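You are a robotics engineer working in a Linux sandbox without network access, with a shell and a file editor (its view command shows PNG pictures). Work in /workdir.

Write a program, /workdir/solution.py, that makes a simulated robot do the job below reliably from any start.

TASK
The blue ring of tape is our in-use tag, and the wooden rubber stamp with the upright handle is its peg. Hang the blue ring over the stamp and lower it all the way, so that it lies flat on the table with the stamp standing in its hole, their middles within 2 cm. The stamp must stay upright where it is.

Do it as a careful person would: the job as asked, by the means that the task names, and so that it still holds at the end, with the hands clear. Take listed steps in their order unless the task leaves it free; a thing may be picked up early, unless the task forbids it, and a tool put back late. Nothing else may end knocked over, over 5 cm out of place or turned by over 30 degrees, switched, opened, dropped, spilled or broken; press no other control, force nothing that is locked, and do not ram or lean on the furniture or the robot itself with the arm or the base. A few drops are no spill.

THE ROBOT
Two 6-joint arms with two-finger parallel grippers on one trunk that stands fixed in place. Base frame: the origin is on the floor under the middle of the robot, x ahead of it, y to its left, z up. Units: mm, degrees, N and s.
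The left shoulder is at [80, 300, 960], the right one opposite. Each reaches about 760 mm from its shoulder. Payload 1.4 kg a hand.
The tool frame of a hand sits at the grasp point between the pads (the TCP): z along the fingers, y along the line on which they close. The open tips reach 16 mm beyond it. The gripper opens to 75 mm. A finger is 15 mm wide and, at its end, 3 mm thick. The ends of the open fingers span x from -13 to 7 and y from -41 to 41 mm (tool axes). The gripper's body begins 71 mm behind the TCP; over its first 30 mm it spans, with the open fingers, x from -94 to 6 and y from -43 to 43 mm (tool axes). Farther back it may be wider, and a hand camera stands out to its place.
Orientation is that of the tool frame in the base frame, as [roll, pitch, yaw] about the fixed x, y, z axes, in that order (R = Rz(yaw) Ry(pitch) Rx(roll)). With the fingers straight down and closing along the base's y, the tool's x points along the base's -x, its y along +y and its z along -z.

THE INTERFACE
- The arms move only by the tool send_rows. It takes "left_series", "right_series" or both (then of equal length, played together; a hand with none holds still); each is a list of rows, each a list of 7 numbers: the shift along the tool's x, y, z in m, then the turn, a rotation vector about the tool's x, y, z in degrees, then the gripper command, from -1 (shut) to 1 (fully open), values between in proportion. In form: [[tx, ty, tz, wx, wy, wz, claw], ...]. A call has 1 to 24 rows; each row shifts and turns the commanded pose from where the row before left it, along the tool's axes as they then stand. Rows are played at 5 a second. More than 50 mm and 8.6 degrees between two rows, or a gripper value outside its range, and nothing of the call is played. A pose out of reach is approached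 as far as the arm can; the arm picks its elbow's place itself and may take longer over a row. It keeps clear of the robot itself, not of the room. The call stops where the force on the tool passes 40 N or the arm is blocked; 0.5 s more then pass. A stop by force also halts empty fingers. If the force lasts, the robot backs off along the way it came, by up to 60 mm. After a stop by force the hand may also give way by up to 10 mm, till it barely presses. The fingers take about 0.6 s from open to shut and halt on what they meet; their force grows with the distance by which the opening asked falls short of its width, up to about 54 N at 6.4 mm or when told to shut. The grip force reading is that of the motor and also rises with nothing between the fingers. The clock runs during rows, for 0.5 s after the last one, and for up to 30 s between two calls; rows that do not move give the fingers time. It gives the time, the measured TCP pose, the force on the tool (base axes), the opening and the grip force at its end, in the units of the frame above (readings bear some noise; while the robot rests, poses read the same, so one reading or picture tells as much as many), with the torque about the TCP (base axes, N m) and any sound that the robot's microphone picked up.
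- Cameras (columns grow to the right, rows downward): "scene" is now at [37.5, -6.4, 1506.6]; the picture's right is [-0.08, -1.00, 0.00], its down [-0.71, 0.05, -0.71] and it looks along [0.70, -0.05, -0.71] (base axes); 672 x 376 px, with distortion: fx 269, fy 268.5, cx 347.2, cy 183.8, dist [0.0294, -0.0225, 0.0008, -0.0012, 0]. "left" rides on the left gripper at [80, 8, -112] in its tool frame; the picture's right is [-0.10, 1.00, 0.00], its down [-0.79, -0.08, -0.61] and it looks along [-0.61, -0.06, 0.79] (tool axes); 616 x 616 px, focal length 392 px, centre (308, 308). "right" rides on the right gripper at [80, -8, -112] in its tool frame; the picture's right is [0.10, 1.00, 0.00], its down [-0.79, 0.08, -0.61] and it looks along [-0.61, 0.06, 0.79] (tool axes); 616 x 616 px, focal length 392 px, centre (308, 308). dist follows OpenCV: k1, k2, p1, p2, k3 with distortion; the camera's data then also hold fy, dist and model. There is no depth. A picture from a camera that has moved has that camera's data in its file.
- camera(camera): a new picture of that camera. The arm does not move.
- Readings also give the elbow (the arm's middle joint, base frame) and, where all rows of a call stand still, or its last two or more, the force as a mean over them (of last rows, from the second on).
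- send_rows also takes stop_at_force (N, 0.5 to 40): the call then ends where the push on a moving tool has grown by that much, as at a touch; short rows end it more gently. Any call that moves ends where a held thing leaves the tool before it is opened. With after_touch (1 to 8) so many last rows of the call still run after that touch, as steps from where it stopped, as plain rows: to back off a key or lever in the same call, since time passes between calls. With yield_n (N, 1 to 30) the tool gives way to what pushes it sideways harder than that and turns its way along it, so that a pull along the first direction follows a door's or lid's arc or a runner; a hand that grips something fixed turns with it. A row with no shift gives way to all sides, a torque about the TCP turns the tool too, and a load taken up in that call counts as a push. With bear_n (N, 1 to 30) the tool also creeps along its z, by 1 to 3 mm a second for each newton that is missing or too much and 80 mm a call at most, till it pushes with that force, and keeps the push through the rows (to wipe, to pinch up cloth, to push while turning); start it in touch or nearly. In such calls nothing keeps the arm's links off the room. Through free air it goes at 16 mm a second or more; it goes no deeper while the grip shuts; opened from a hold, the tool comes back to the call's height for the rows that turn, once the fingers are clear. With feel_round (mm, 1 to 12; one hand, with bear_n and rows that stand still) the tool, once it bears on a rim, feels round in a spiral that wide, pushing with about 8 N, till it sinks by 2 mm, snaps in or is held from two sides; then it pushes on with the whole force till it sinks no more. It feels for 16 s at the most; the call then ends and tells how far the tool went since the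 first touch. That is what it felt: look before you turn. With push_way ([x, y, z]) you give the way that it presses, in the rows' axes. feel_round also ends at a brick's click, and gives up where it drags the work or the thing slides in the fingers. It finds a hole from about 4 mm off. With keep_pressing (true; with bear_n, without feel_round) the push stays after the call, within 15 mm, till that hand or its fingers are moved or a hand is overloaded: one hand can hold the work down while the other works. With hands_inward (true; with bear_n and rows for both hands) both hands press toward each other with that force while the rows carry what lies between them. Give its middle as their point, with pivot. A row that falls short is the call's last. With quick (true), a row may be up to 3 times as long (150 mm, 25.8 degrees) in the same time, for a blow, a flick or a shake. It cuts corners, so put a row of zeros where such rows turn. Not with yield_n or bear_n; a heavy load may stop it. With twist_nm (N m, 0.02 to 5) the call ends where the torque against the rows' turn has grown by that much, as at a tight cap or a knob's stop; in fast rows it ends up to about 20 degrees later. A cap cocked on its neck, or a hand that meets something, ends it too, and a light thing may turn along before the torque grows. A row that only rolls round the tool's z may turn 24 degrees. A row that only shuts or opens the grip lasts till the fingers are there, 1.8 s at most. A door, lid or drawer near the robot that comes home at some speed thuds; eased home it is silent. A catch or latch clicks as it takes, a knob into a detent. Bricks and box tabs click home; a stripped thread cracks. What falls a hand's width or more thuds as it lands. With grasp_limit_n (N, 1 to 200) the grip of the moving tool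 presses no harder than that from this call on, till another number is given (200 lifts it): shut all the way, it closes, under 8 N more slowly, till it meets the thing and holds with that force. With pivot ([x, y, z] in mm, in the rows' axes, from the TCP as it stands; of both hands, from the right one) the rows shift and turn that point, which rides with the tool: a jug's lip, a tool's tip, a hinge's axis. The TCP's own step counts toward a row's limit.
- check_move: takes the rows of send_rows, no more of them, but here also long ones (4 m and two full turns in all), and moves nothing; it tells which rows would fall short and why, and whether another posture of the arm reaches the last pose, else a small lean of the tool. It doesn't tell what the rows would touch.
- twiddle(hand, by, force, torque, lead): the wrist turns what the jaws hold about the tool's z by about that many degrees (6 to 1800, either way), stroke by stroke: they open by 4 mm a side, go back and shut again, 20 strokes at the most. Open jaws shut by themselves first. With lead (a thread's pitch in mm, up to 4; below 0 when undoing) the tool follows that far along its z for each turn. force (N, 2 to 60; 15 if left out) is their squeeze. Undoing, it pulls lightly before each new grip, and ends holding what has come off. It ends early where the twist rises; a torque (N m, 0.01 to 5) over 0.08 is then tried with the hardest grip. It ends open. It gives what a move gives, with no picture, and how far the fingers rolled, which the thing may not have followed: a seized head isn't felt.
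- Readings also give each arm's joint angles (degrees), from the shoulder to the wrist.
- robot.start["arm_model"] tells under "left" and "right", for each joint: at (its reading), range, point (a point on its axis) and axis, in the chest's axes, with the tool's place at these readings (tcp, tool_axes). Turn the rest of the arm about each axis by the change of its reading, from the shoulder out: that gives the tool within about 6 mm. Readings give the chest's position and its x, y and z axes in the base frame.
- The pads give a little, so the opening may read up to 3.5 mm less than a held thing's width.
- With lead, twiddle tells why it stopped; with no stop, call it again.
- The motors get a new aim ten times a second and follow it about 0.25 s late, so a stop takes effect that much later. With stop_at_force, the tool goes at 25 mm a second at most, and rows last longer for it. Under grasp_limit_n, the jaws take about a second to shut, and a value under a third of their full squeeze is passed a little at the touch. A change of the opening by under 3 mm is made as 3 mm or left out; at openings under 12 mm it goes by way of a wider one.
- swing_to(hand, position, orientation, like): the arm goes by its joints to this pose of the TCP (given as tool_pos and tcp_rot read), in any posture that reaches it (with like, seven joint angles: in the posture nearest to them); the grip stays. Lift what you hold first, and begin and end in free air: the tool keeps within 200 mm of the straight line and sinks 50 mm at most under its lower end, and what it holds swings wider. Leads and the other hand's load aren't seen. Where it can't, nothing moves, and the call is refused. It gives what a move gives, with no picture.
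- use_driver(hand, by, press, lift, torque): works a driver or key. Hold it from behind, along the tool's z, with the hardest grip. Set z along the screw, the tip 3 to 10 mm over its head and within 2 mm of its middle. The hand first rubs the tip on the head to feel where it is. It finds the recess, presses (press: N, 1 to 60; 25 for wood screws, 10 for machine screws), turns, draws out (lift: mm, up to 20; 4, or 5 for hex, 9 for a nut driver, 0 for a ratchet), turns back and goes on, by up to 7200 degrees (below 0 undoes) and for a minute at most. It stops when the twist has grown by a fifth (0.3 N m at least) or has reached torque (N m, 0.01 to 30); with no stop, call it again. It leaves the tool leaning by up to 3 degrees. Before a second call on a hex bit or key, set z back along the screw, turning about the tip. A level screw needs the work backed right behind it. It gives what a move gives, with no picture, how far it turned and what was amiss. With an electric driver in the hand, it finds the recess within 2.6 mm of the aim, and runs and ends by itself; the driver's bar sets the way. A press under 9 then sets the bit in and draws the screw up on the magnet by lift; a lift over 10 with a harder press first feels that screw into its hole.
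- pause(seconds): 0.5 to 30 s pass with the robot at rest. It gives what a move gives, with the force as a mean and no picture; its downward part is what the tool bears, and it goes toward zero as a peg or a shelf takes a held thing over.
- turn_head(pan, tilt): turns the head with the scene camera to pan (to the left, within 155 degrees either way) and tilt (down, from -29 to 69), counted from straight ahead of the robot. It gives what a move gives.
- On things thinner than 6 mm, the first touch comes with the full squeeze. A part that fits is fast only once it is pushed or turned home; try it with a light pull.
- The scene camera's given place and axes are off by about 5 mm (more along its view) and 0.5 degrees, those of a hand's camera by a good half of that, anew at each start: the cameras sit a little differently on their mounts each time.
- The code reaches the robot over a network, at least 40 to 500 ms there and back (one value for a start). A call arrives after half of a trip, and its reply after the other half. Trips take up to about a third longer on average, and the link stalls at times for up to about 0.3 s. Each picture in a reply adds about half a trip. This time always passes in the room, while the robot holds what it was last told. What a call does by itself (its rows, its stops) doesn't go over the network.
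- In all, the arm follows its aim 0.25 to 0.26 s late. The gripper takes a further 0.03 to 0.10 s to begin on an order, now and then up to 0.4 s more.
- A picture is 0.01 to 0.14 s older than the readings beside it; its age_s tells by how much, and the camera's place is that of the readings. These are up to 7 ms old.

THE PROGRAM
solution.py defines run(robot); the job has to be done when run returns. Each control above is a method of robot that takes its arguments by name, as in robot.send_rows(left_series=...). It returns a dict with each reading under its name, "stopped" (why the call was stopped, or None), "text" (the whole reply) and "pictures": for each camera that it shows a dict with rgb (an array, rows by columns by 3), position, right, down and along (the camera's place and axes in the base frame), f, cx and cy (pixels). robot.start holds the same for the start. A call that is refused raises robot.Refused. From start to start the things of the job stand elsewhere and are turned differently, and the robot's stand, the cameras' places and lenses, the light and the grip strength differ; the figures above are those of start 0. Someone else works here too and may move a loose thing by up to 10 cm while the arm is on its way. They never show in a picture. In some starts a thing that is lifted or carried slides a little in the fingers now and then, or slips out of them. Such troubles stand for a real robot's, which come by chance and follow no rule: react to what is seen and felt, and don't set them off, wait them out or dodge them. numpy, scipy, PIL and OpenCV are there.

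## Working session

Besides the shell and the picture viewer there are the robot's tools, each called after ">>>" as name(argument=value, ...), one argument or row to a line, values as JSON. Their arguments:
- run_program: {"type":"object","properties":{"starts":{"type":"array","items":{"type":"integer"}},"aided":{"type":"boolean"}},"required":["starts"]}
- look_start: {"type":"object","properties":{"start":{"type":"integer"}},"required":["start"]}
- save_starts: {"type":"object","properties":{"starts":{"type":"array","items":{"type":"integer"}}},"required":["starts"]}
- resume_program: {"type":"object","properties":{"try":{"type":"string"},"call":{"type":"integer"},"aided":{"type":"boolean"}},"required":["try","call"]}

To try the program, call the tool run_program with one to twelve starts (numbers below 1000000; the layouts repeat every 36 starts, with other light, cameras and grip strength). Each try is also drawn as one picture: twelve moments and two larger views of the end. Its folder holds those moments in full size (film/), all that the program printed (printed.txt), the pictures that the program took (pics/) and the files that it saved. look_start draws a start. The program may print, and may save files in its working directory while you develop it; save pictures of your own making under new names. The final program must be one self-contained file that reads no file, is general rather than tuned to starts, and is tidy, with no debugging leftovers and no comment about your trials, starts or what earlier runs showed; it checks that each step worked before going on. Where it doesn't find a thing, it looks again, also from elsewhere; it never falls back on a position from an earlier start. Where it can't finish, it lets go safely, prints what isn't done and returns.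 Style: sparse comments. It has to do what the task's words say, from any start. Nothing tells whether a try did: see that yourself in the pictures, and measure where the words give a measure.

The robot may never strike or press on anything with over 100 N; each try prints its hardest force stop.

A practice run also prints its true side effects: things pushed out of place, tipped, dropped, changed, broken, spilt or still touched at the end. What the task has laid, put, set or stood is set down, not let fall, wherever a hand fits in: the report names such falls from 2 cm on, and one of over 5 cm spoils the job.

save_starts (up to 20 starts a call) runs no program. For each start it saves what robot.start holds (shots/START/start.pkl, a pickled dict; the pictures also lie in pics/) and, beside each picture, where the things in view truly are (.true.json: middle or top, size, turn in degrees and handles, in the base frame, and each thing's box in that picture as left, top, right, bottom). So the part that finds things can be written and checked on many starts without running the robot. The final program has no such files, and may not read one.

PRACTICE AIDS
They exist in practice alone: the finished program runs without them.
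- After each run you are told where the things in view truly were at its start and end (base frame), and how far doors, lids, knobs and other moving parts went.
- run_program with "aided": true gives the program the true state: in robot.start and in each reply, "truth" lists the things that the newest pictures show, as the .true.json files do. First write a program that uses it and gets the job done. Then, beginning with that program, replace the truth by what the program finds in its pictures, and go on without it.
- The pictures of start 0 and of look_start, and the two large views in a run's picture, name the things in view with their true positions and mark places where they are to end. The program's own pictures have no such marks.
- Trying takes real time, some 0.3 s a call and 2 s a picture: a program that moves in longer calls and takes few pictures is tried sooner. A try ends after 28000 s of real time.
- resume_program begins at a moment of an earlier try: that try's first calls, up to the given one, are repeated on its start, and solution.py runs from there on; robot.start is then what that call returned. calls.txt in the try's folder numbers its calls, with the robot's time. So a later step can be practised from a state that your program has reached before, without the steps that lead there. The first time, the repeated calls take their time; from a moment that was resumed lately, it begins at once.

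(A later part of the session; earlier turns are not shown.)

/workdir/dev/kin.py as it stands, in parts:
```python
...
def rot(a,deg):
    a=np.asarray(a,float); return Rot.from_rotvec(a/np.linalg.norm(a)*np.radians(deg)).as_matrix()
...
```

```bash
cd /workdir/runs/004_start0; ls . pics film; cat printed.txt | cut -c1-260; head -30 calls.txt | cut -c1-200
```

```text
.:
a_left.pkl
a_right.pkl
a_scene.pkl
b_left.pkl
b_right.pkl
c_left.pkl
c_right.pkl
calls.txt
d_left.pkl
e_left.pkl
f_left.pkl
film
film.png
g_left.pkl
h_left.pkl
i_right.pkl
j_right.pkl
pics
printed.txt
solution.py

film:
00_0s.png
01_8s.png
02_12s.png
03_19s.png
04_26s.png
05_31s.png
06_43s.png
07_48s.png
08_53s.png
09_58s.png
10_63s.png
11_66s.png

pics:
000_left.json
000_left.png
000_right.json
000_right.png
000_scene.json
000_scene.png
009_left.json
009_left.png
010_right.json
010_right.png
011_scene.json
011_scene.png
013_left.json
013_left.png
014_right.json
014_right.png
016_left.json
016_left.png
017_right.json
017_right.png
020_left.json
020_left.png
022_left.json
022_left.png
026_left.json
026_left.png
028_left.json
028_left.png
031_left.json
031_left.png
034_right.json
034_right.png
037_right.json
037_right.png
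/workdir/runs/004_start0 True
right t 1.6 cmd [ 306. -300. 1010.] err [-1.2 -1.7 -3.1] rot [ 0.   0.7 -0. ] F [-2.2, -0.9, -3.1] open 75.0 0.2 q [-0.1, 4.3, 0.0, 94.1, 82.1, 90.4, 0.0] pics []
time_s: 1.6
left_tool_pos: [306.2, 297.7, 885.4]
left_tcp_rot: [-179.7, 0.2, 179.5]
left_force: [-0.6, 0.8, -0.4]
left_ft_torque: [0.02, -0.01, 0.02]
left_opening: 75.0
left_gripper_force: 0.0
left_joint angles: [0.3, 7.8, 0.0, 118.2, 53.7, 89.7, -0.2]
left_elbow: [116.1, 299.8, 1221.8]
right_tool_pos: [304.8, -301.7, 1006.9]
right_tcp_rot: [-179.6, -0.5, 179.9]
right_force: [-2.2, -0.9, -3.1]
right_ft_torque: [-0.01, -0.03, 0.01]
right_opening: 75.0
right_gripper_force: 0.2
right_joint angles: [-0.1, 4.3, 0.0, 94.1, 82.1, 90.4, 0.0]
right_elbow: [100.1, -300.1, 1223.0]
right joints allow a turn about the tool's z of: [120.0, -120.0]
chest position: [0.0, 0.2, 959.9]
chest axes: [[1.0, 0.0, 0.0], [0.0, 1.0, 0.0], [0.0, 0.0, 1.0]]
head pan, tilt: [-4.4, 45.0]
right t 2.5 cmd [ 306. -300. 1010.] err [-1.1 -1.6 -3.1] rot [ 0.   0.7 -0. ] F [-0.2, -0.7, -0.5] open 75.0 0.0 q [-0.1, 4.3, 0.0, 94.1, 82.1, 90.4, 0.0] pics []
right t 3.3 cmd [ 306. -300. 1010.] err [-1.1 -1.6 -3. ] rot [ 0.   0.7 -0. ] F [0.2, -0.7, -1.7] open 75.0 0.0 q [-0.1, 4.3, 0.0, 94.1, 82.1, 90.4, 0.0] pics []
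left t 5.0 cmd [ 306.  300. 1010.] err [-1.5 -1.1 -4.6] rot [0.  0.8 0. ] F [-3.4, -0.9, -3.5] open 75.0 0.1 q [0.1, 4.3, 0.0, 94.5, 81.8, 89.7, -0.4] pics []
right t 7.6 cmd [ 450. -120. 1060.] err [-2.9 -3.4  0.4] rot [-0.1  0.4 -0.5] F [-0.1, -1.5, -0.5] open 75.0 0.0 q [23.5, 8.7, 0.0, 83.0, 48.9, 86.1, -4.6] pics []
right t 8.4 cmd [ 450. -120. 1060.] err [-3.  -3.   0.4] rot [-0.1  0.4 -0.5] F [-3.4, -2.4, -1.6] open 75.0 0.1 q [23.5, 8.7, 0.0, 83.0, 48.9, 86.0, -4.6] pics []
left t 11.9 cmd [ 400.  120. 1080.] err [-2.9  3.3 -1.6] rot [0.3 0.5 0.7] F [-0.6, 1.3, -0.2] open 75.0 0.0 q [17.4, 4.6, 0.0, 83.6, 60.7, 56.2, -42.1] pics []
taken ['stopped', 'text', 'taken', 'truth', 'pictures']
right t 14.6 cmd [ 450. -120. 1060.] err [-1.5 -2.   0.8] rot [-0.   0.2 -0.2] F [-4.0, -1.7, -2.3] open 18.9 0.2 q [23.6, 9.0, 0.0, 82.6, 48.8, 86.0, -4.7] pics []
right t 16.8 cmd [ 450. -120. 1060.] err [-1.5 -1.8  0.9] rot [-0.   0.2 -0.3] F [-2.4, -1.0, -2.3] open 0.0 42.1 q [23.6, 9.0, 0.0, 82.6, 48.8, 86.0, -4.6] pics []
right t 19.1 cmd [ 450.  -90. 1060.] err [ -1.2 -11.7   1.7] rot [  3.  -10.1   9.2] F [3.4, 1.7, 1.8] open 19.0 0.0 q [26.9, 36.7, 0.0, 35.8, 87.5, 94.1, 17.1] pics []
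right t 21.5 cmd [ 450.  -50. 1060.] err [ -4.8 -36.6  -4.6] rot [  6.9  -7.6 -47.4] F [-0.7, 0.1, -1.7] open 19.0 0.1 q [30.5, 38.2, 0.0, 34.9, 87.8, 88.4, -22.2] pics []
right t 25.5 cmd [ 400. -250. 1060.] err [-130.7   68.6  -38.7] rot [  7.7  -7.6 -46.4] F [3.1, 0.7, 2.4] open 75.0 0.1 q [34.7, -18.7, 0.0, 111.2, 70.4, 111.2, 69.7] pics []
left t 27.8 cmd [ 500.   60. 1010.] err [0.3 1.6 2.7] rot [-0.3 -0.4 -0.1] F [-9.9, 6.3, -4.8] open 75.0 0.1 q [27.7, 35.8, 0.0, 52.3, 61.6, 86.3, -6.3] pics []
left t 29.4 cmd [530.  40. 980.] err [ 1.   1.  -6.2] rot [0.6 0.5 0.1] F [9.0, -5.6, 1.7] open 75.0 0.1 q [27.8, 29.5, 0.0, 77.1, 29.3, 85.1, -5.3] pics []
left t 31.3 cmd [ 500.  110. 1000.] err [-0.3 -2.1  1.2] rot [-0.  -0.6  0.1] F [3.2, -1.5, 1.6] open 75.0 0.1 q [19.0, 28.8, 0.0, 66.7, 56.1, 68.2, -35.4] pics []
left t 34.0 cmd [ 400.  250. 1060.] err [ 0.5 -1.5 -4.9] rot [ 0.   0.6 -0.6] F [5.6, -1.4, 2.0] open 75.0 0.0 q [8.5, 10.0, 0.0, 76.2, 74.5, 89.2, -2.0] pics []
right t 35.4 cmd [ 490. -200. 1000.] err [-119.8  -10.2  -25. ] rot [  7.   -7.5 -46.8] F [-4.6, -0.6, -2.6] open 75.0 0.2 q [18.0, -4.5, 0.0, 111.4, 48.6, 103.7, 43.1] pics []
right t 37.5 cmd [480. -70. 990.] err [-20.5 -46.9  -2.6] rot [  7.3  -7.4 -47. ] F [0.9, 0.6, 1.2] open 75.0 0.0 q [29.8, 9.8, 0.0, 99.9, 30.8, 111.4, 30.7] pics []
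right t 38.5 cmd [482. -70. 990.] err [-22.  -47.7  -3. ] rot [  7.2  -7.5 -46.9] F [-2.6, -1.3, -0.6] open 75.0 0.0 q [29.7, 9.8, 0.0, 99.9, 30.7, 111.4, 30.4] pics []
right t 39.4 cmd [484. -70. 990.] err [-23.5 -48.8  -2.9] rot [  7.   -7.5 -46.7] F [-4.1, -1.3, -1.1] open 75.0 0.1 q [29.5, 9.9, 0.0, 99.8, 30.7, 111.3, 30.0] pics []
right t 40.2 cmd [486. -70. 990.] err [-24.1 -50.1  -2.3] rot [  7.   -7.5 -46.7] F [-4.6, -1.6, -1.1] open 75.0 0.0 q [29.3, 9.9, 0.0, 99.7, 30.7, 111.1, 29.8] pics []
right t 41.1 cmd [488. -70. 990.] err [-25.1 -51.7  -2.4] rot [  7.   -7.5 -46.8] F [-3.1, -1.4, -0.9] open 75.0 0.1 q [29.0, 9.9, 0.0, 99.7, 30.6, 111.0, 29.6] pics []
right t 41.9 cmd [490. -70. 990.] err [-25.5 -53.1  -2.6] rot [  7.   -7.5 -46.8] F [-3.9, -1.9, -0.6] open 75.0 0.1 q [28.7, 10.1, 0.0, 99.5, 30.5, 110.7, 29.4] pics []
right t 42.7 cmd [488. -70. 990.] err [-23.9 -51.9  -2.3] rot [  7.   -7.5 -46.7] F [-4.2, -2.9, -2.0] open 75.0 0.0 q [28.8, 10.1, 0.0, 99.5, 30.5, 110.8, 29.4] pics []
right t 43.6 cmd [486. -70. 990.] err [-22.3 -51.3  -2.2] rot [  7.1  -7.5 -46.5] F [-2.4, -1.3, -0.7] open 75.0 0.0 q [28.9, 10.1, 0.0, 99.5, 30.5, 110.8, 29.4] pics []
right t 44.4 cmd [484. -70. 990.] err [-20.6 -50.2  -2.2] rot [  7.1  -7.5 -46.6] F [-2.7, -2.8, -1.5] open 75.0 0.0 q [29.0, 10.1, 0.0, 99.5, 30.6, 110.8, 29.6] pics []
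right t 45.2 cmd [482. -70. 990.] err [-19.8 -47.6  -1.9] rot [  7.3  -7.4 -46.4] F [-1.2, -1.1, -0.3] open 75.0 0.0 q [29.4, 10.1, 0.0, 99.5, 30.5, 110.9, 29.8] pics []
right t 46.1 cmd [480. -70. 990.] err [-18.2 -46.1  -1.9] rot [  7.4  -7.5 -46.4] F [2.1, -0.2, 0.3] open 75.0 0.1 q [29.7, 10.1, 0.0, 99.5, 30.6, 111.1, 30.0] pics []
right t 46.9 cmd [478. -70. 990.] err [-16.8 -44.7  -1.7] rot [  7.4  -7.5 -46.5] F [-0.7, -1.9, 1.1] open 75.0 0.1 q [29.9, 10.1, 0.0, 99.5, 30.6, 111.2, 30.2] pics []
right t 47.7 cmd [478. -68. 990.] err [-16.9 -46.3  -1.9] rot [  7.4  -7.5 -46.5] F [-3.5, -3.9, -1.5] open 75.0 0.0 q [30.0, 10.1, 0.0, 99.4, 30.6, 111.2, 30.3] pics []
right t 48.5 cmd [478. -66. 990.] err [-15.6 -46.9  -1.1] rot [  7.5  -7.6 -46.4] F [-2.0, -2.2, -0.3] open 75.0 0.0 q [30.1, 10.4, 0.0, 99.0, 30.6, 111.3, 30.4] pics []
right t 49.4 cmd [478. -64. 990.] err [-14.2 -47.8  -1.2] rot [  7.5  -7.6 -46.4] F [-2.7, -3.1, -2.4] open 75.0 0.0 q [30.1, 10.8, 0.0, 98.5, 30.7, 111.3, 30.4] pics []
right t 50.2 cmd [478. -62. 990.] err [-13.  -48.2  -0.8] rot [  7.5  -7.6 -46.4] F [-4.1, -3.2, -1.2] open 75.0 0.1 q [30.2, 11.2, 0.0, 97.9, 31.0, 111.4, 30.5] pics []
right t 51.1 cmd [478. -60. 990.] err [-11.4 -49.    0.3] rot [  7.6  -7.7 -46.4] F [-3.4, -3.7, -1.0] open 75.0 0.0 q [30.3, 11.6, 0.0, 97.2, 31.2, 111.4, 30.5] pics []
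right t 51.9 cmd [478. -62. 990.] err [-11.5 -46.8   0.5] rot [  7.6  -7.7 -46.5] F [1.5, 0.1, 0.3] open 75.0 0.0 q [30.3, 11.6, 0.0, 97.2, 31.2, 111.4, 30.6] pics []
right t 52.7 cmd [478. -64. 990.] err [-11.7 -45.2   0. ] rot [  7.5  -7.6 -46.4] F [1.9, 0.6, 2.0] open 75.0 0.1 q [30.3, 11.6, 0.0, 97.3, 31.2, 111.4, 30.5] pics []
right t 53.7 cmd [478. -66. 990.] err [-13.8 -44.5  -3.8] rot [  7.1  -7.3 -46.4] F [3.2, 2.6, 0.4] open 75.0 0.0 q [30.2, 11.5, 0.0, 98.0, 31.2, 111.4, 30.5] pics []
right t 54.5 cmd [478. -68. 990.] err [-15.4 -43.8  -5.9] rot [  6.8  -7.  -46.5] F [4.3, 2.4, 2.1] open 75.0 0.0 q [30.2, 11.3, 0.0, 98.5, 31.2, 111.4, 30.5] pics []
right t 55.4 cmd [478. -70. 990.] err [-17.4 -42.9  -7. ] rot [  6.8  -7.  -46.5] F [5.0, 2.8, 1.2] open 75.0 0.1 q [30.2, 10.9, 0.0, 99.2, 30.9, 111.4, 30.5] pics []
right t 56.2 cmd [478. -72. 990.] err [-18.  -41.9  -7.7] rot [  6.8  -7.  -46.5] F [3.8, 2.9, 0.4] open 75.0 0.0 q [30.2, 10.7, 0.0, 99.7, 30.6, 111.4, 30.5] pics []
right t 57.1 cmd [478. -72. 988.] err [-18.4 -41.6  -7.2] rot [  6.8  -7.  -46.5] F [6.6, 3.7, 1.3] open 75.0 0.1 q [30.2, 10.7, 0.0, 100.0, 30.3, 111.4, 30.5] pics []
right t 57.9 cmd [478. -72. 986.] err [-18.2 -41.6  -6.3] rot [  6.8  -7.1 -46.5] F [3.5, 1.5, 1.1] open 75.0 0.0 q [30.2, 10.7, 0.0, 100.3, 29.9, 111.4, 30.5] pics []
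right t 58.7 cmd [478. -72. 984.] err [-18.1 -41.7  -6.2] rot [  6.9  -7.1 -46.5] F [3.1, 2.8, 1.1] open 75.0 0.1 q [30.1, 10.7, 0.0, 100.7, 29.4, 111.4, 30.5] pics []
right t 59.6 cmd [478. -72. 982.] err [-17.2 -42.2  -3.7] rot [  7.1  -7.3 -46.6] F [4.1, 2.7, 2.2] open 75.0 0.0 q [30.1, 10.7, 0.0, 100.8, 29.2, 111.4, 30.5] pics []
right t 60.4 cmd [478. -72. 980.] err [-16.9 -42.2  -2.8] rot [  7.2  -7.4 -46.6] F [4.9, 3.5, 2.5] open 75.0 0.1 q [30.0, 10.7, 0.0, 101.1, 28.7, 111.4, 30.5] pics []
right t 61.2 cmd [478. -72. 978.] err [-16.6 -41.3  -1.5] rot [  7.3  -7.4 -46.6] F [0.9, 0.1, 1.2] open 75.0 0.0 q [30.1, 10.8, 0.0, 101.2, 28.4, 111.4, 30.5] pics []
right t 62.1 cmd [478. -72. 980.] err [-16.7 -41.5  -3.5] rot [  7.3  -7.4 -46.6] F [1.6, 1.6, 1.1] open 75.0 0.0 q [30.1, 10.7, 0.0, 101.3, 28.4, 111.4, 30.5] pics []
right t 62.9 cmd [478. -72. 982.] err [-16.8 -41.4  -5.4] rot [  7.3  -7.4 -46.5] F [1.8, 2.5, -0.6] open 75.0 0.0 q [30.1, 10.7, 0.0, 101.2, 28.4, 111.4, 30.5] pics []
right t 63.8 cmd [478. -72. 984.] err [-17.6 -41.9  -7.6] rot [  7.1  -7.3 -46.6] F [0.3, -0.6, -1.2] open 75.0 0.1 q [30.1, 10.7, 0.0, 101.2, 28.7, 111.4, 30.5] pics []
right t 64.6 cmd [478. -72. 986.] err [-18.9 -41.5  -9.9] rot [  6.9  -7.1 -46.4] F [0.9, -0.4, -4.2] open 75.0 0.0 q [30.2, 10.7, 0.0, 101.2, 29.0, 111.4, 30.5] pics []
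right t 65.4 cmd [478. -72. 988.] err [-18.6 -42.5 -10.9] rot [  6.7  -7.  -46.6] F [0.0, 0.1, -3.5] open 75.0 0.0 q [30.1, 10.7, 0.0, 100.9, 29.5, 111.4, 30.5] pics []
right t 66.2 cmd [478. -72. 990.] err [-19.3 -43.1 -11.7] rot [  6.6  -7.  -46.5] F [0.2, 0.4, -2.5] open 75.0 0.1 q [30.1, 10.6, 0.0, 100.6, 29.9, 111.4, 30.5] pics []
{'stopped': None, 'text': 'every row is in reach', 'every row is in reach': '', 'truth': [{'name': 'masking tape', 'centre': [572.0, -164.0, 912.0], 'size': [112.0, 112.0, 25.0], 'yaw': 85.0, 'tilt': 0, 'foot_top_z': [900.0, 925.0]}, {'name': 'work table', 'to
1 1.6 s send_rows
2 2.5 s send_rows
3 3.3 s send_rows
4 5.0 s send_rows
5 7.6 s send_rows
6 8.4 s send_rows
7 11.9 s send_rows
8 12.0 s camera
9 12.2 s camera
10 12.4 s camera
11 14.6 s send_rows
12 14.7 s camera
13 14.9 s camera
14 16.8 s send_rows
15 16.9 s camera
16 17.1 s camera
17 19.1 s send_rows
18 19.2 s camera
19 21.5 s send_rows
20 21.6 s camera
21 25.5 s send_rows
22 27.8 s send_rows
23 27.9 s camera
24 29.4 s send_rows
25 29.6 s camera
26 31.3 s send_rows
27 31.4 s camera
28 34.0 s send_rows
29 35.4 s send_rows
30 35.6 s camera
```

View /workdir/runs/004_start0/film.png

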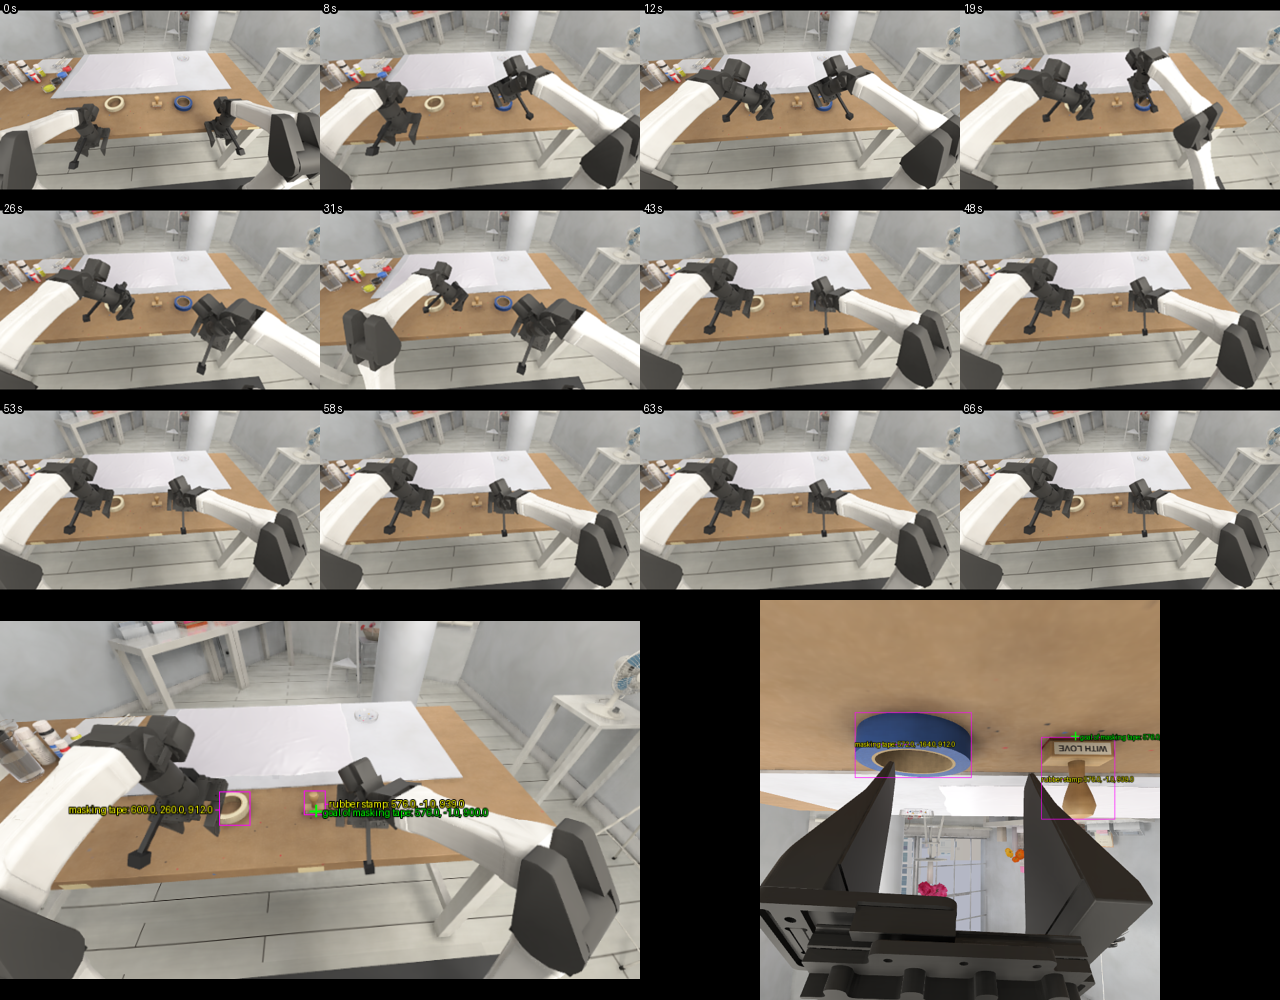

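```bash
cd /workdir/runs/004_start0/pics; python3 -c "
import cv2,numpy as np
n=['009_left','013_left','020_left','022_left','010_right','014_right']
I=[cv2.imread(x+'.png')[::-1,::-1] for x in n]
cv2.imwrite('/workdir/view/a.png',np.vstack([np.hstack(I[:3]),np.hstack(I[3:])]))
n=['026_left','028_left','031_left','034_right','037_right','017_right']
I=[cv2.imread(x+'.png')[::-1,::-1] for x in n]
cv2.imwrite('/workdir/view/b.png',np.vstack([np.hstack(I[:3]),np.hstack(I[3:])]))
"
```

```text
(no output)
```

View /workdir/view/a.png

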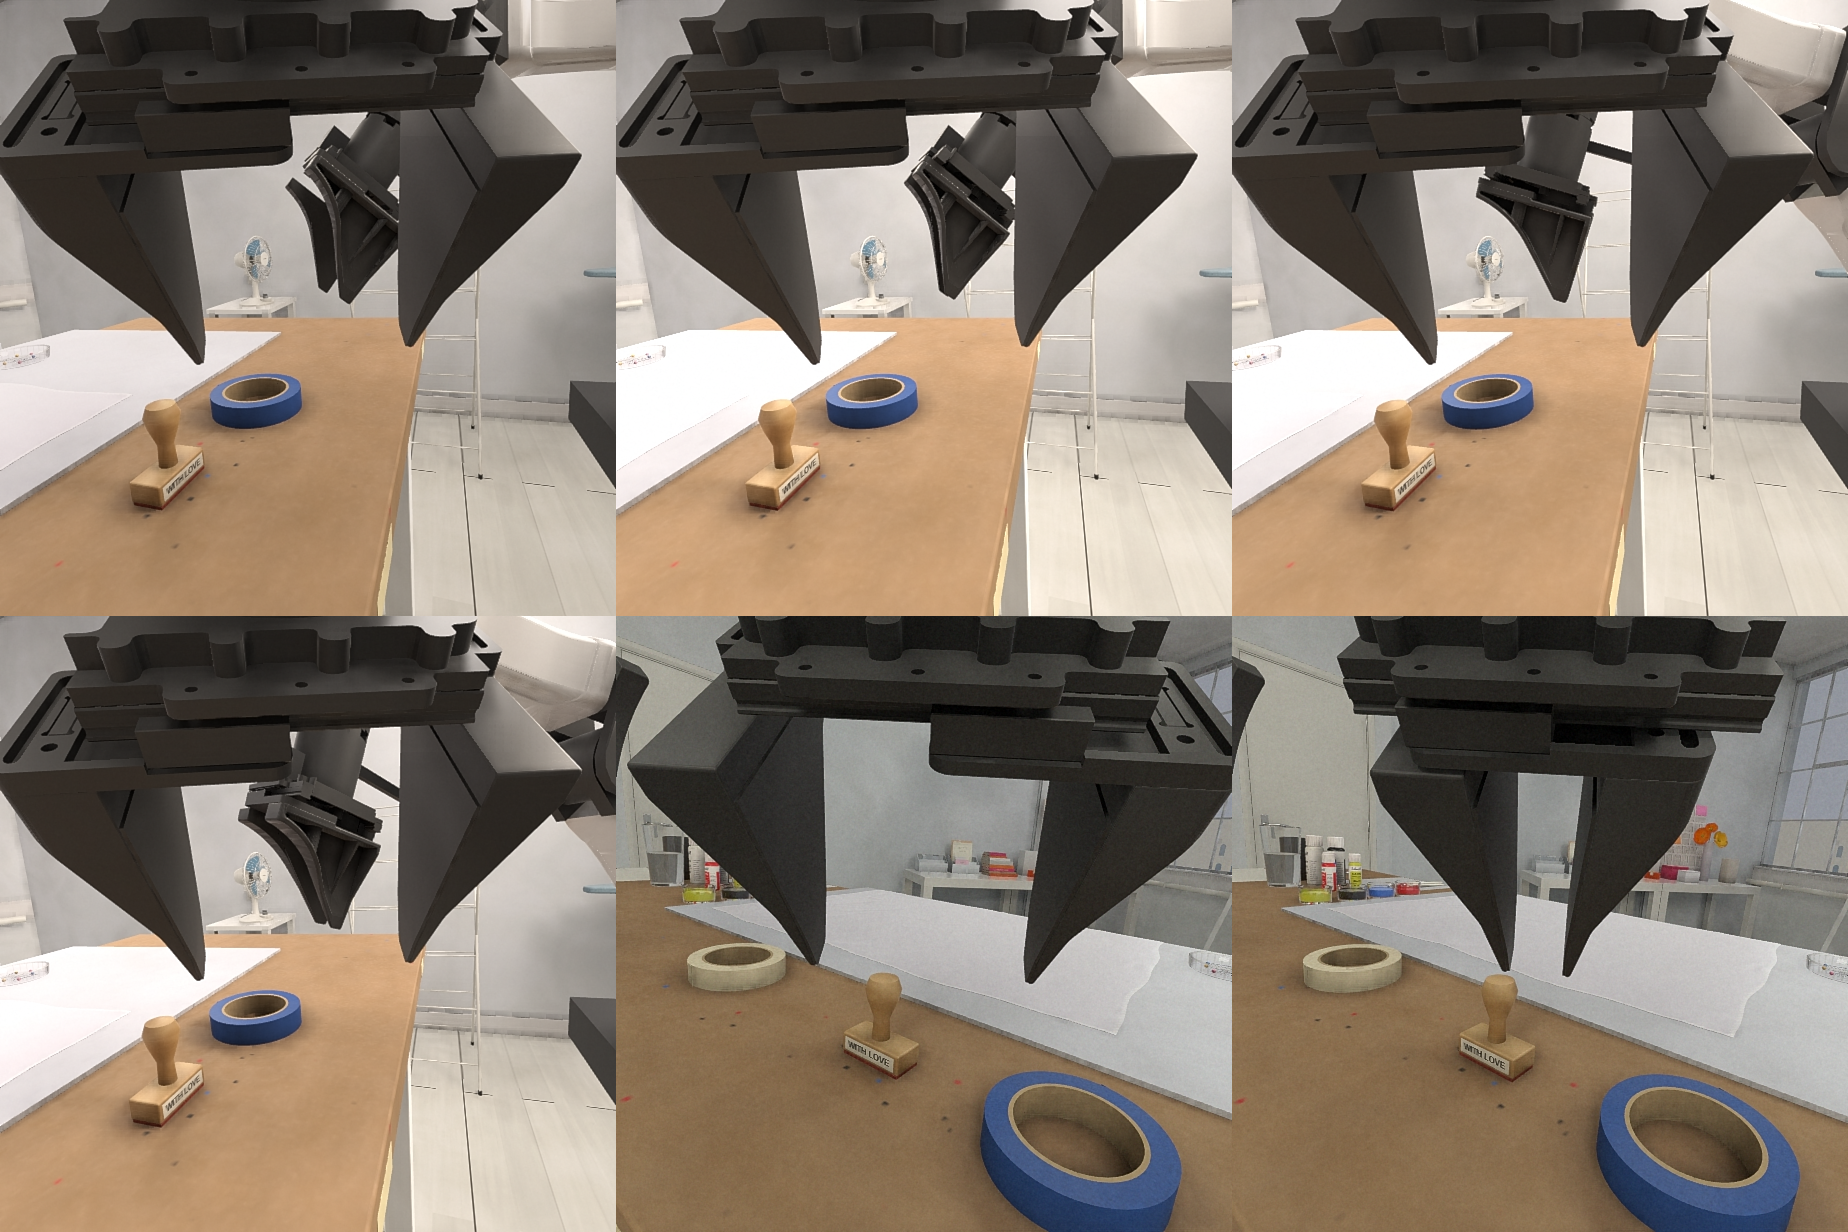

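View /workdir/view/b.png

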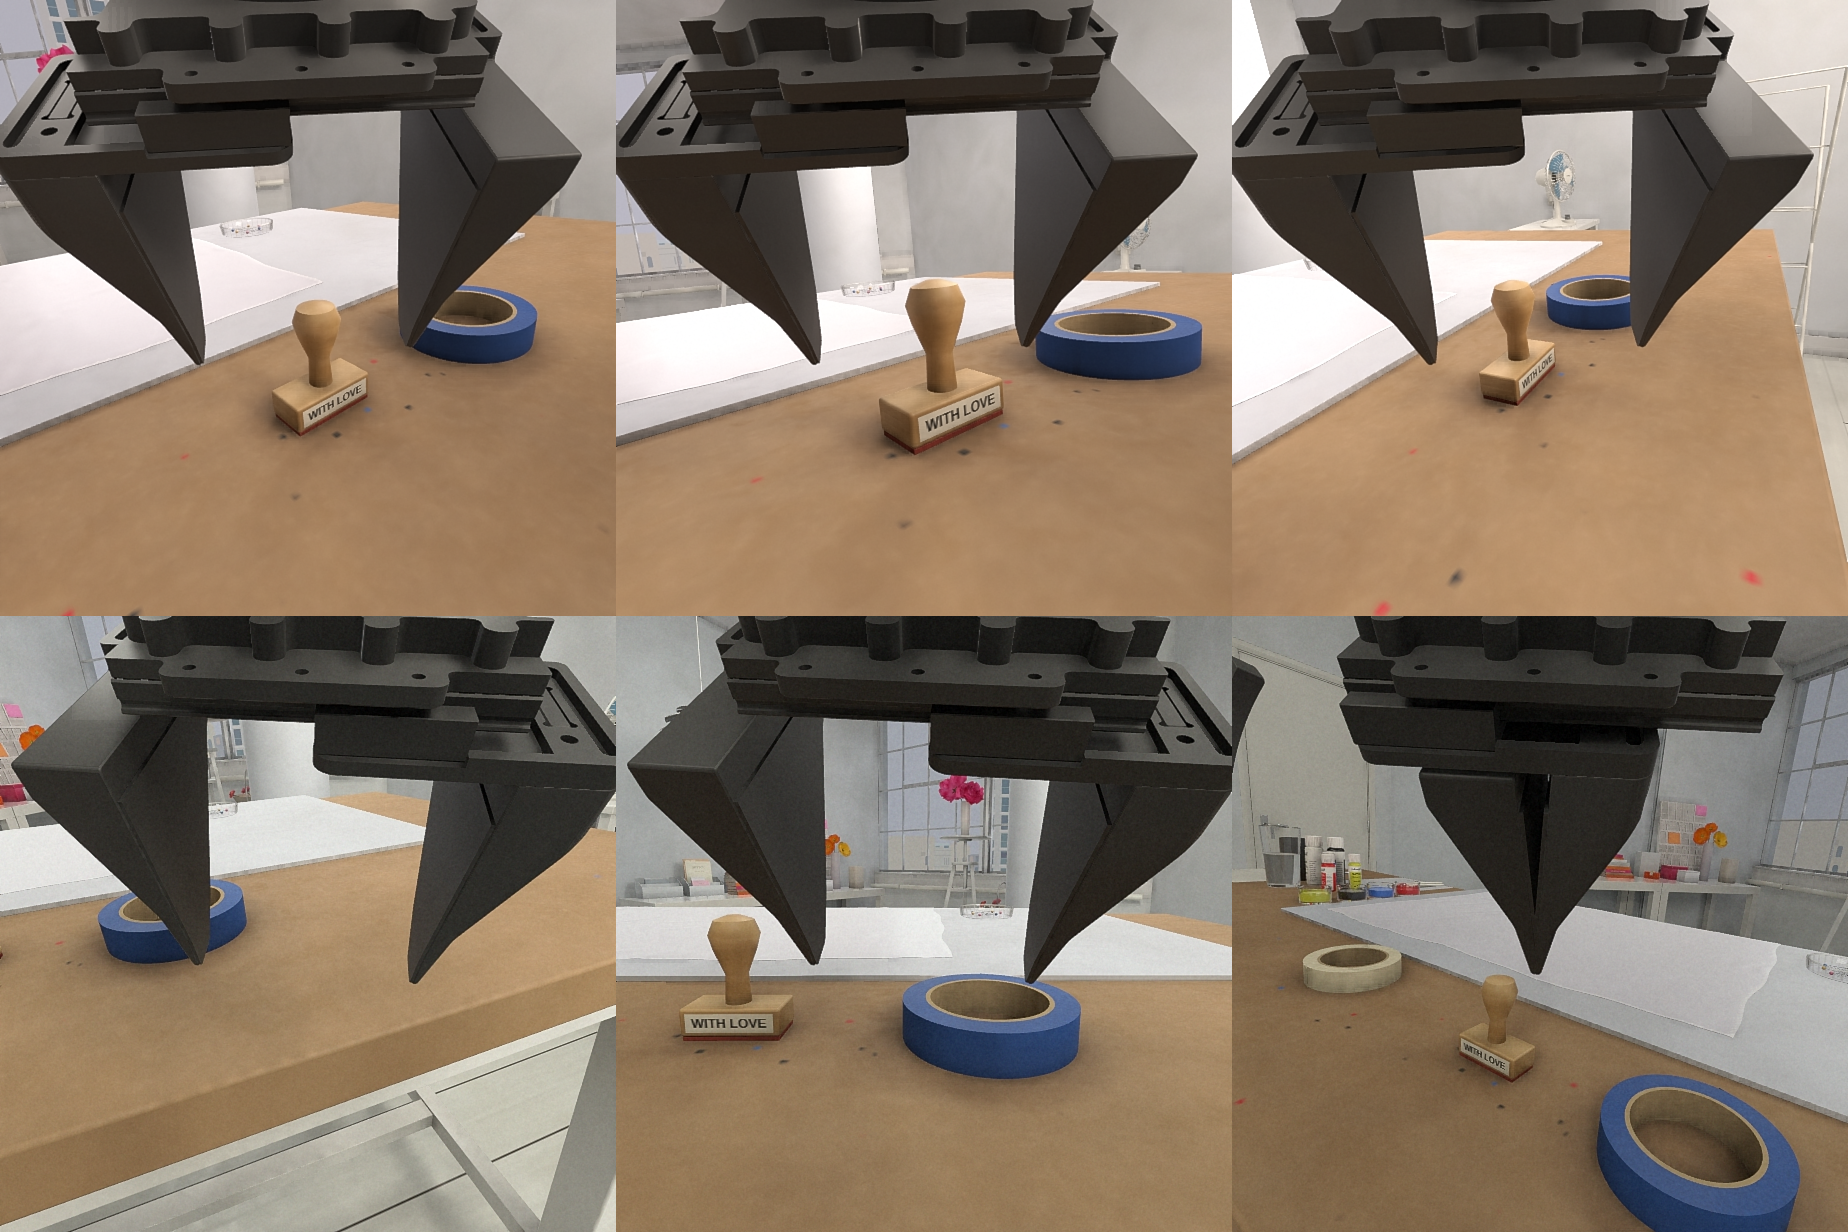

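```bash
cd /workdir/runs/004_start0/pics; python3 -c "
import cv2,numpy as np
a=cv2.imread('028_left.png')[::-1,::-1][270:470,240:420]
b=cv2.imread('037_right.png')[::-1,::-1][260:460,30:210]
cv2.imwrite('/workdir/view/a.png',cv2.resize(np.hstack([a,b]),None,fx=5,fy=5,interpolation=cv2.INTER_CUBIC))
a=cv2.imread('010_right.png')[::-1,::-1][440:616,350:580]
b=cv2.imread('037_right.png')[::-1,::-1][320:496,260:490]
cv2.imwrite('/workdir/view/b.png',cv2.resize(np.hstack([a,b]),None,fx=4,fy=4,interpolation=cv2.INTER_CUBIC))
"
```

```text
(no output)
```

View /workdir/view/a.png

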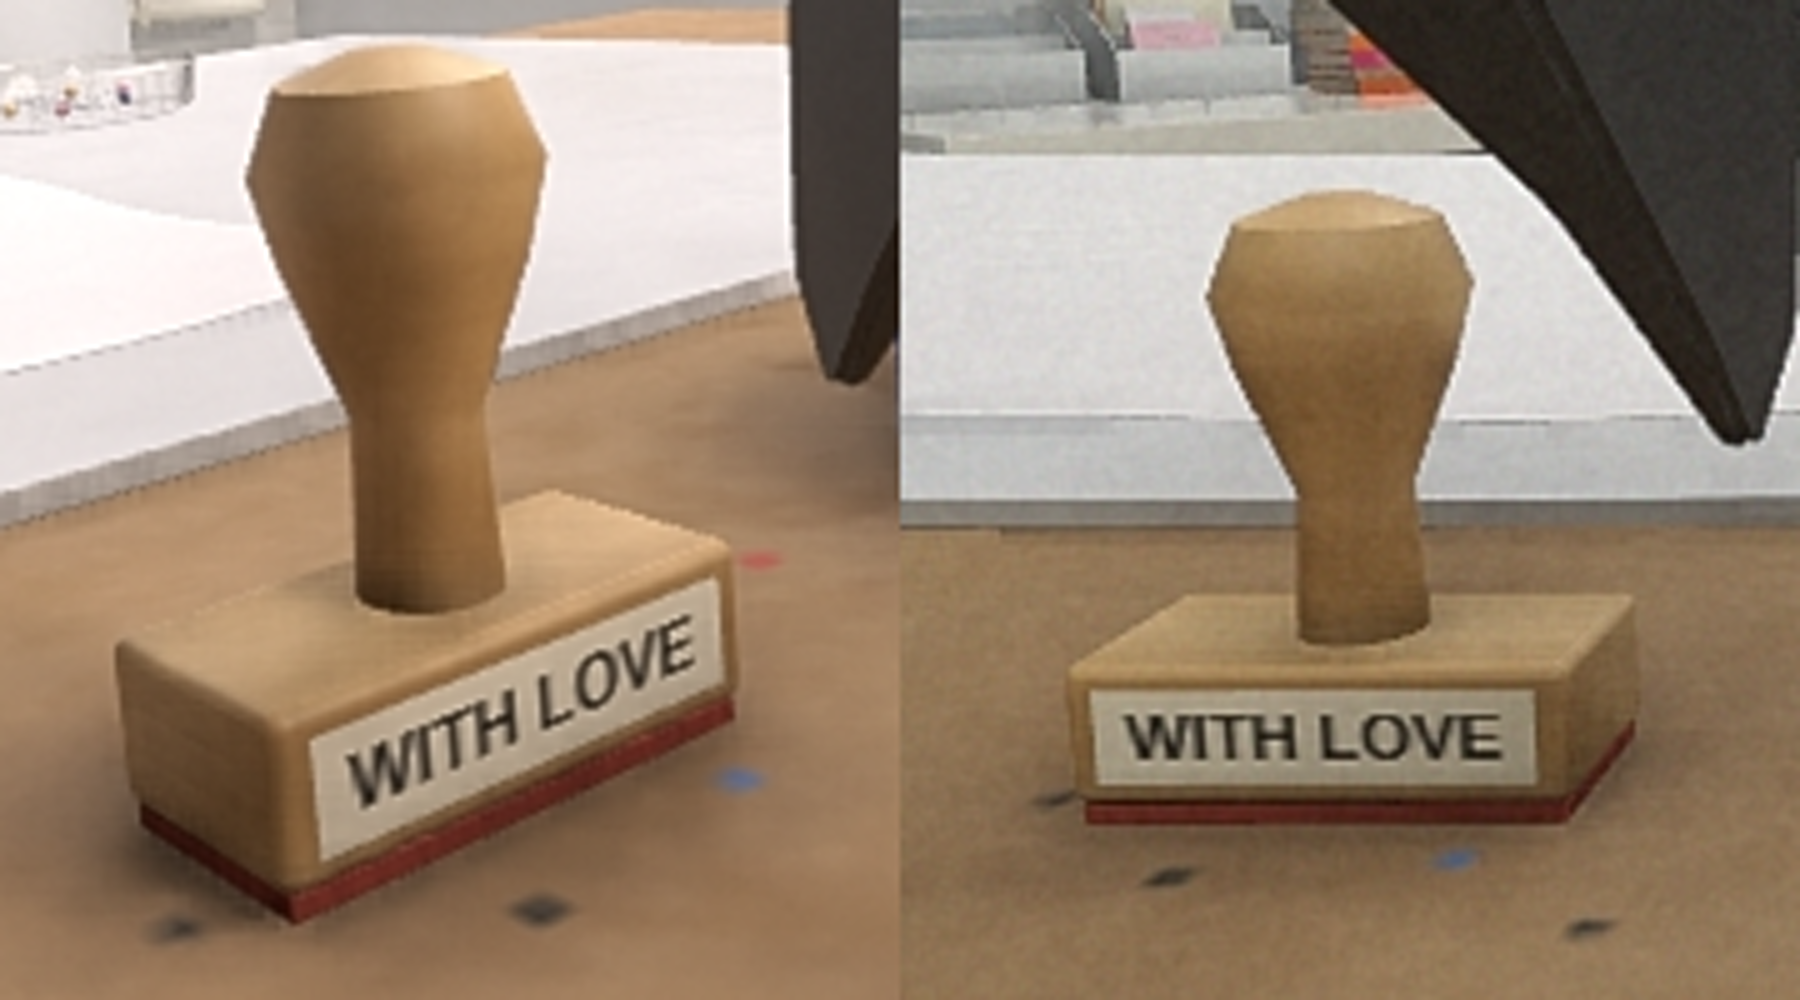

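View /workdir/view/b.png

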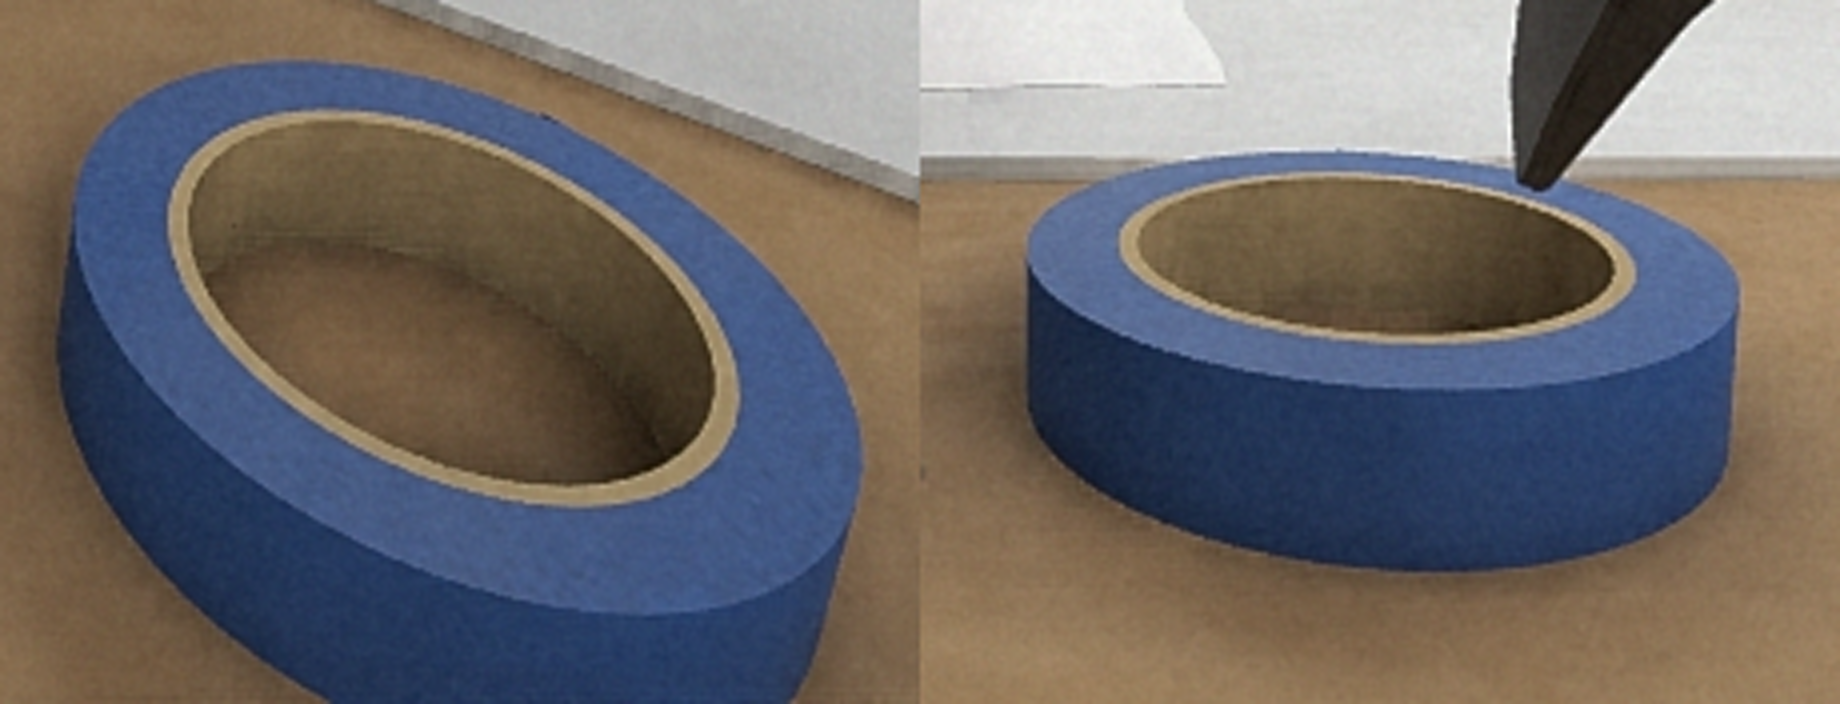

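```bash
cd /workdir/dev; cat > pnp0.py <<'EOF'
from kin import *
import cv2
np.set_printoptions(precision=2,suppress=True,linewidth=200)
def load(f):
    return pickle.load(open('/workdir/runs/'+f,'rb'))
A=load('004_start0/g_left.pkl')['pic']; B=load('004_start0/j_right.pkl')['pic']
def uv(X,Y,x0,y0): return [615-(x0+(X+.5)/5-.5),615-(y0+(Y+.5)/5-.5)]
ptsA=dict(lTL=(310,740),lBL=(320,862),lTR=(718,576),lBR=(723,683),sL=(294,924),sLb=(141,822),sR=(735,717),sLt=(291,893),sRt=(733,692),tRb=(553,490),n0L=(357,595),n0R=(506,582),n1L=(350,412),n1R=(486,398),n2L=(246,178),n2R=(548,153),n3L=(273,93),n3R=(508,70),apex=(393,44))
ptsB=dict(lTL=(1089,689),lBL=(1096,784),lTR=(1536,690),lBR=(1535,784),sL=(1087,824),sR=(1569,823),sRb=(1634,737),sLt=(1086,800),sRt=(1568,798),tLb=(1183,596),tRb=(1635,595),n0L=(1297,636),n0R=(1431,627),n1L=(1298,492),n1R=(1416,485),n2L=(1206,297),n2R=(1474,281),n3L=(1233,226),n3R=(1443,213),apex=(1345,190))
def model(s,C):
    lw,l0,l1,sx,sy,sz,bz,r0,r1,z1,r2,z2,r3,z3=s
    m=dict(lTL=(-lw,-15.3,l1),lBL=(-lw,-15.3,l0),lTR=(lw,-15.3,l1),lBR=(lw,-15.3,l0),sL=(-sx,-sy,0),sR=(sx,-sy,0),sLb=(-sx,sy,0),sRb=(sx,sy,0),sLt=(-sx,-sy,sz),sRt=(sx,-sy,sz),tRb=(30.3,14.3,bz-.5),tLb=(-30.3,14.3,bz-.5),apex=(0,0,78))
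    v=-C[:2]/np.linalg.norm(C[:2]); r=np.array([v[1],-v[0]])
    for k,(rr,z) in enumerate([(r0,bz),(r1,z1),(r2,z2),(r3,z3)]):
        m[f'n{k}L']=(*(-r*rr),z); m[f'n{k}R']=(*(r*rr),z)
    return m
Rs=rot([0,0,1],-90); ts=np.array([576,-1,900.])
def res(x):
    out=[]
    for k,(P,pts,o) in enumerate([(A,ptsA,(240,270)),(B,ptsB,(-150,260))]):
        d=x[14+6*k:20+6*k]
        C=Rs.T@(P['position']+d[:3]-ts); M=np.array([P['right'],P['down'],P['along']])@Rot.from_rotvec(np.radians(d[3:])).as_matrix().T@Rs
        m=model(x[:14],C)
        for n,p in pts.items():
            c=M@(np.array(m[n])-C); out+=list(392.3*c[:2]/c[2]+307.5-uv(*p,*o))
        out+=list(d[:3]/50)+list(d[3:]/20)
    return out
r=least_squares(res,[28,5,18,30,14,3,21,8,7,40,15,65,12,74]+[0]*12)
print(dict(zip('lw,l0,l1,sx,sy,sz,bz,r0,r1,z1,r2,z2,r3,z3'.split(','),r.x[:14].round(2)))); print(r.x[14:].reshape(2,6), np.std(r.fun))
EOF
python3 pnp0.py
```

```text
{'lw': np.float64(26.84), 'l0': np.float64(5.83), 'l1': np.float64(17.98), 'sx': np.float64(29.64), 'sy': np.float64(13.71), 'sz': np.float64(3.19), 'bz': np.float64(20.36), 'r0': np.float64(7.86), 'r1': np.float64(6.97), 'z1': np.float64(39.96), 'r2': np.float64(15.34), 'z2': np.float64(65.51), 'r3': np.float64(11.9), 'z3': np.float64(74.21)}
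[[-4.3  -8.04 -0.72  1.62  0.79  2.81]
 [ 1.48  0.11 -0.4  -1.52  0.51  0.65]] 0.37494588982044075
```

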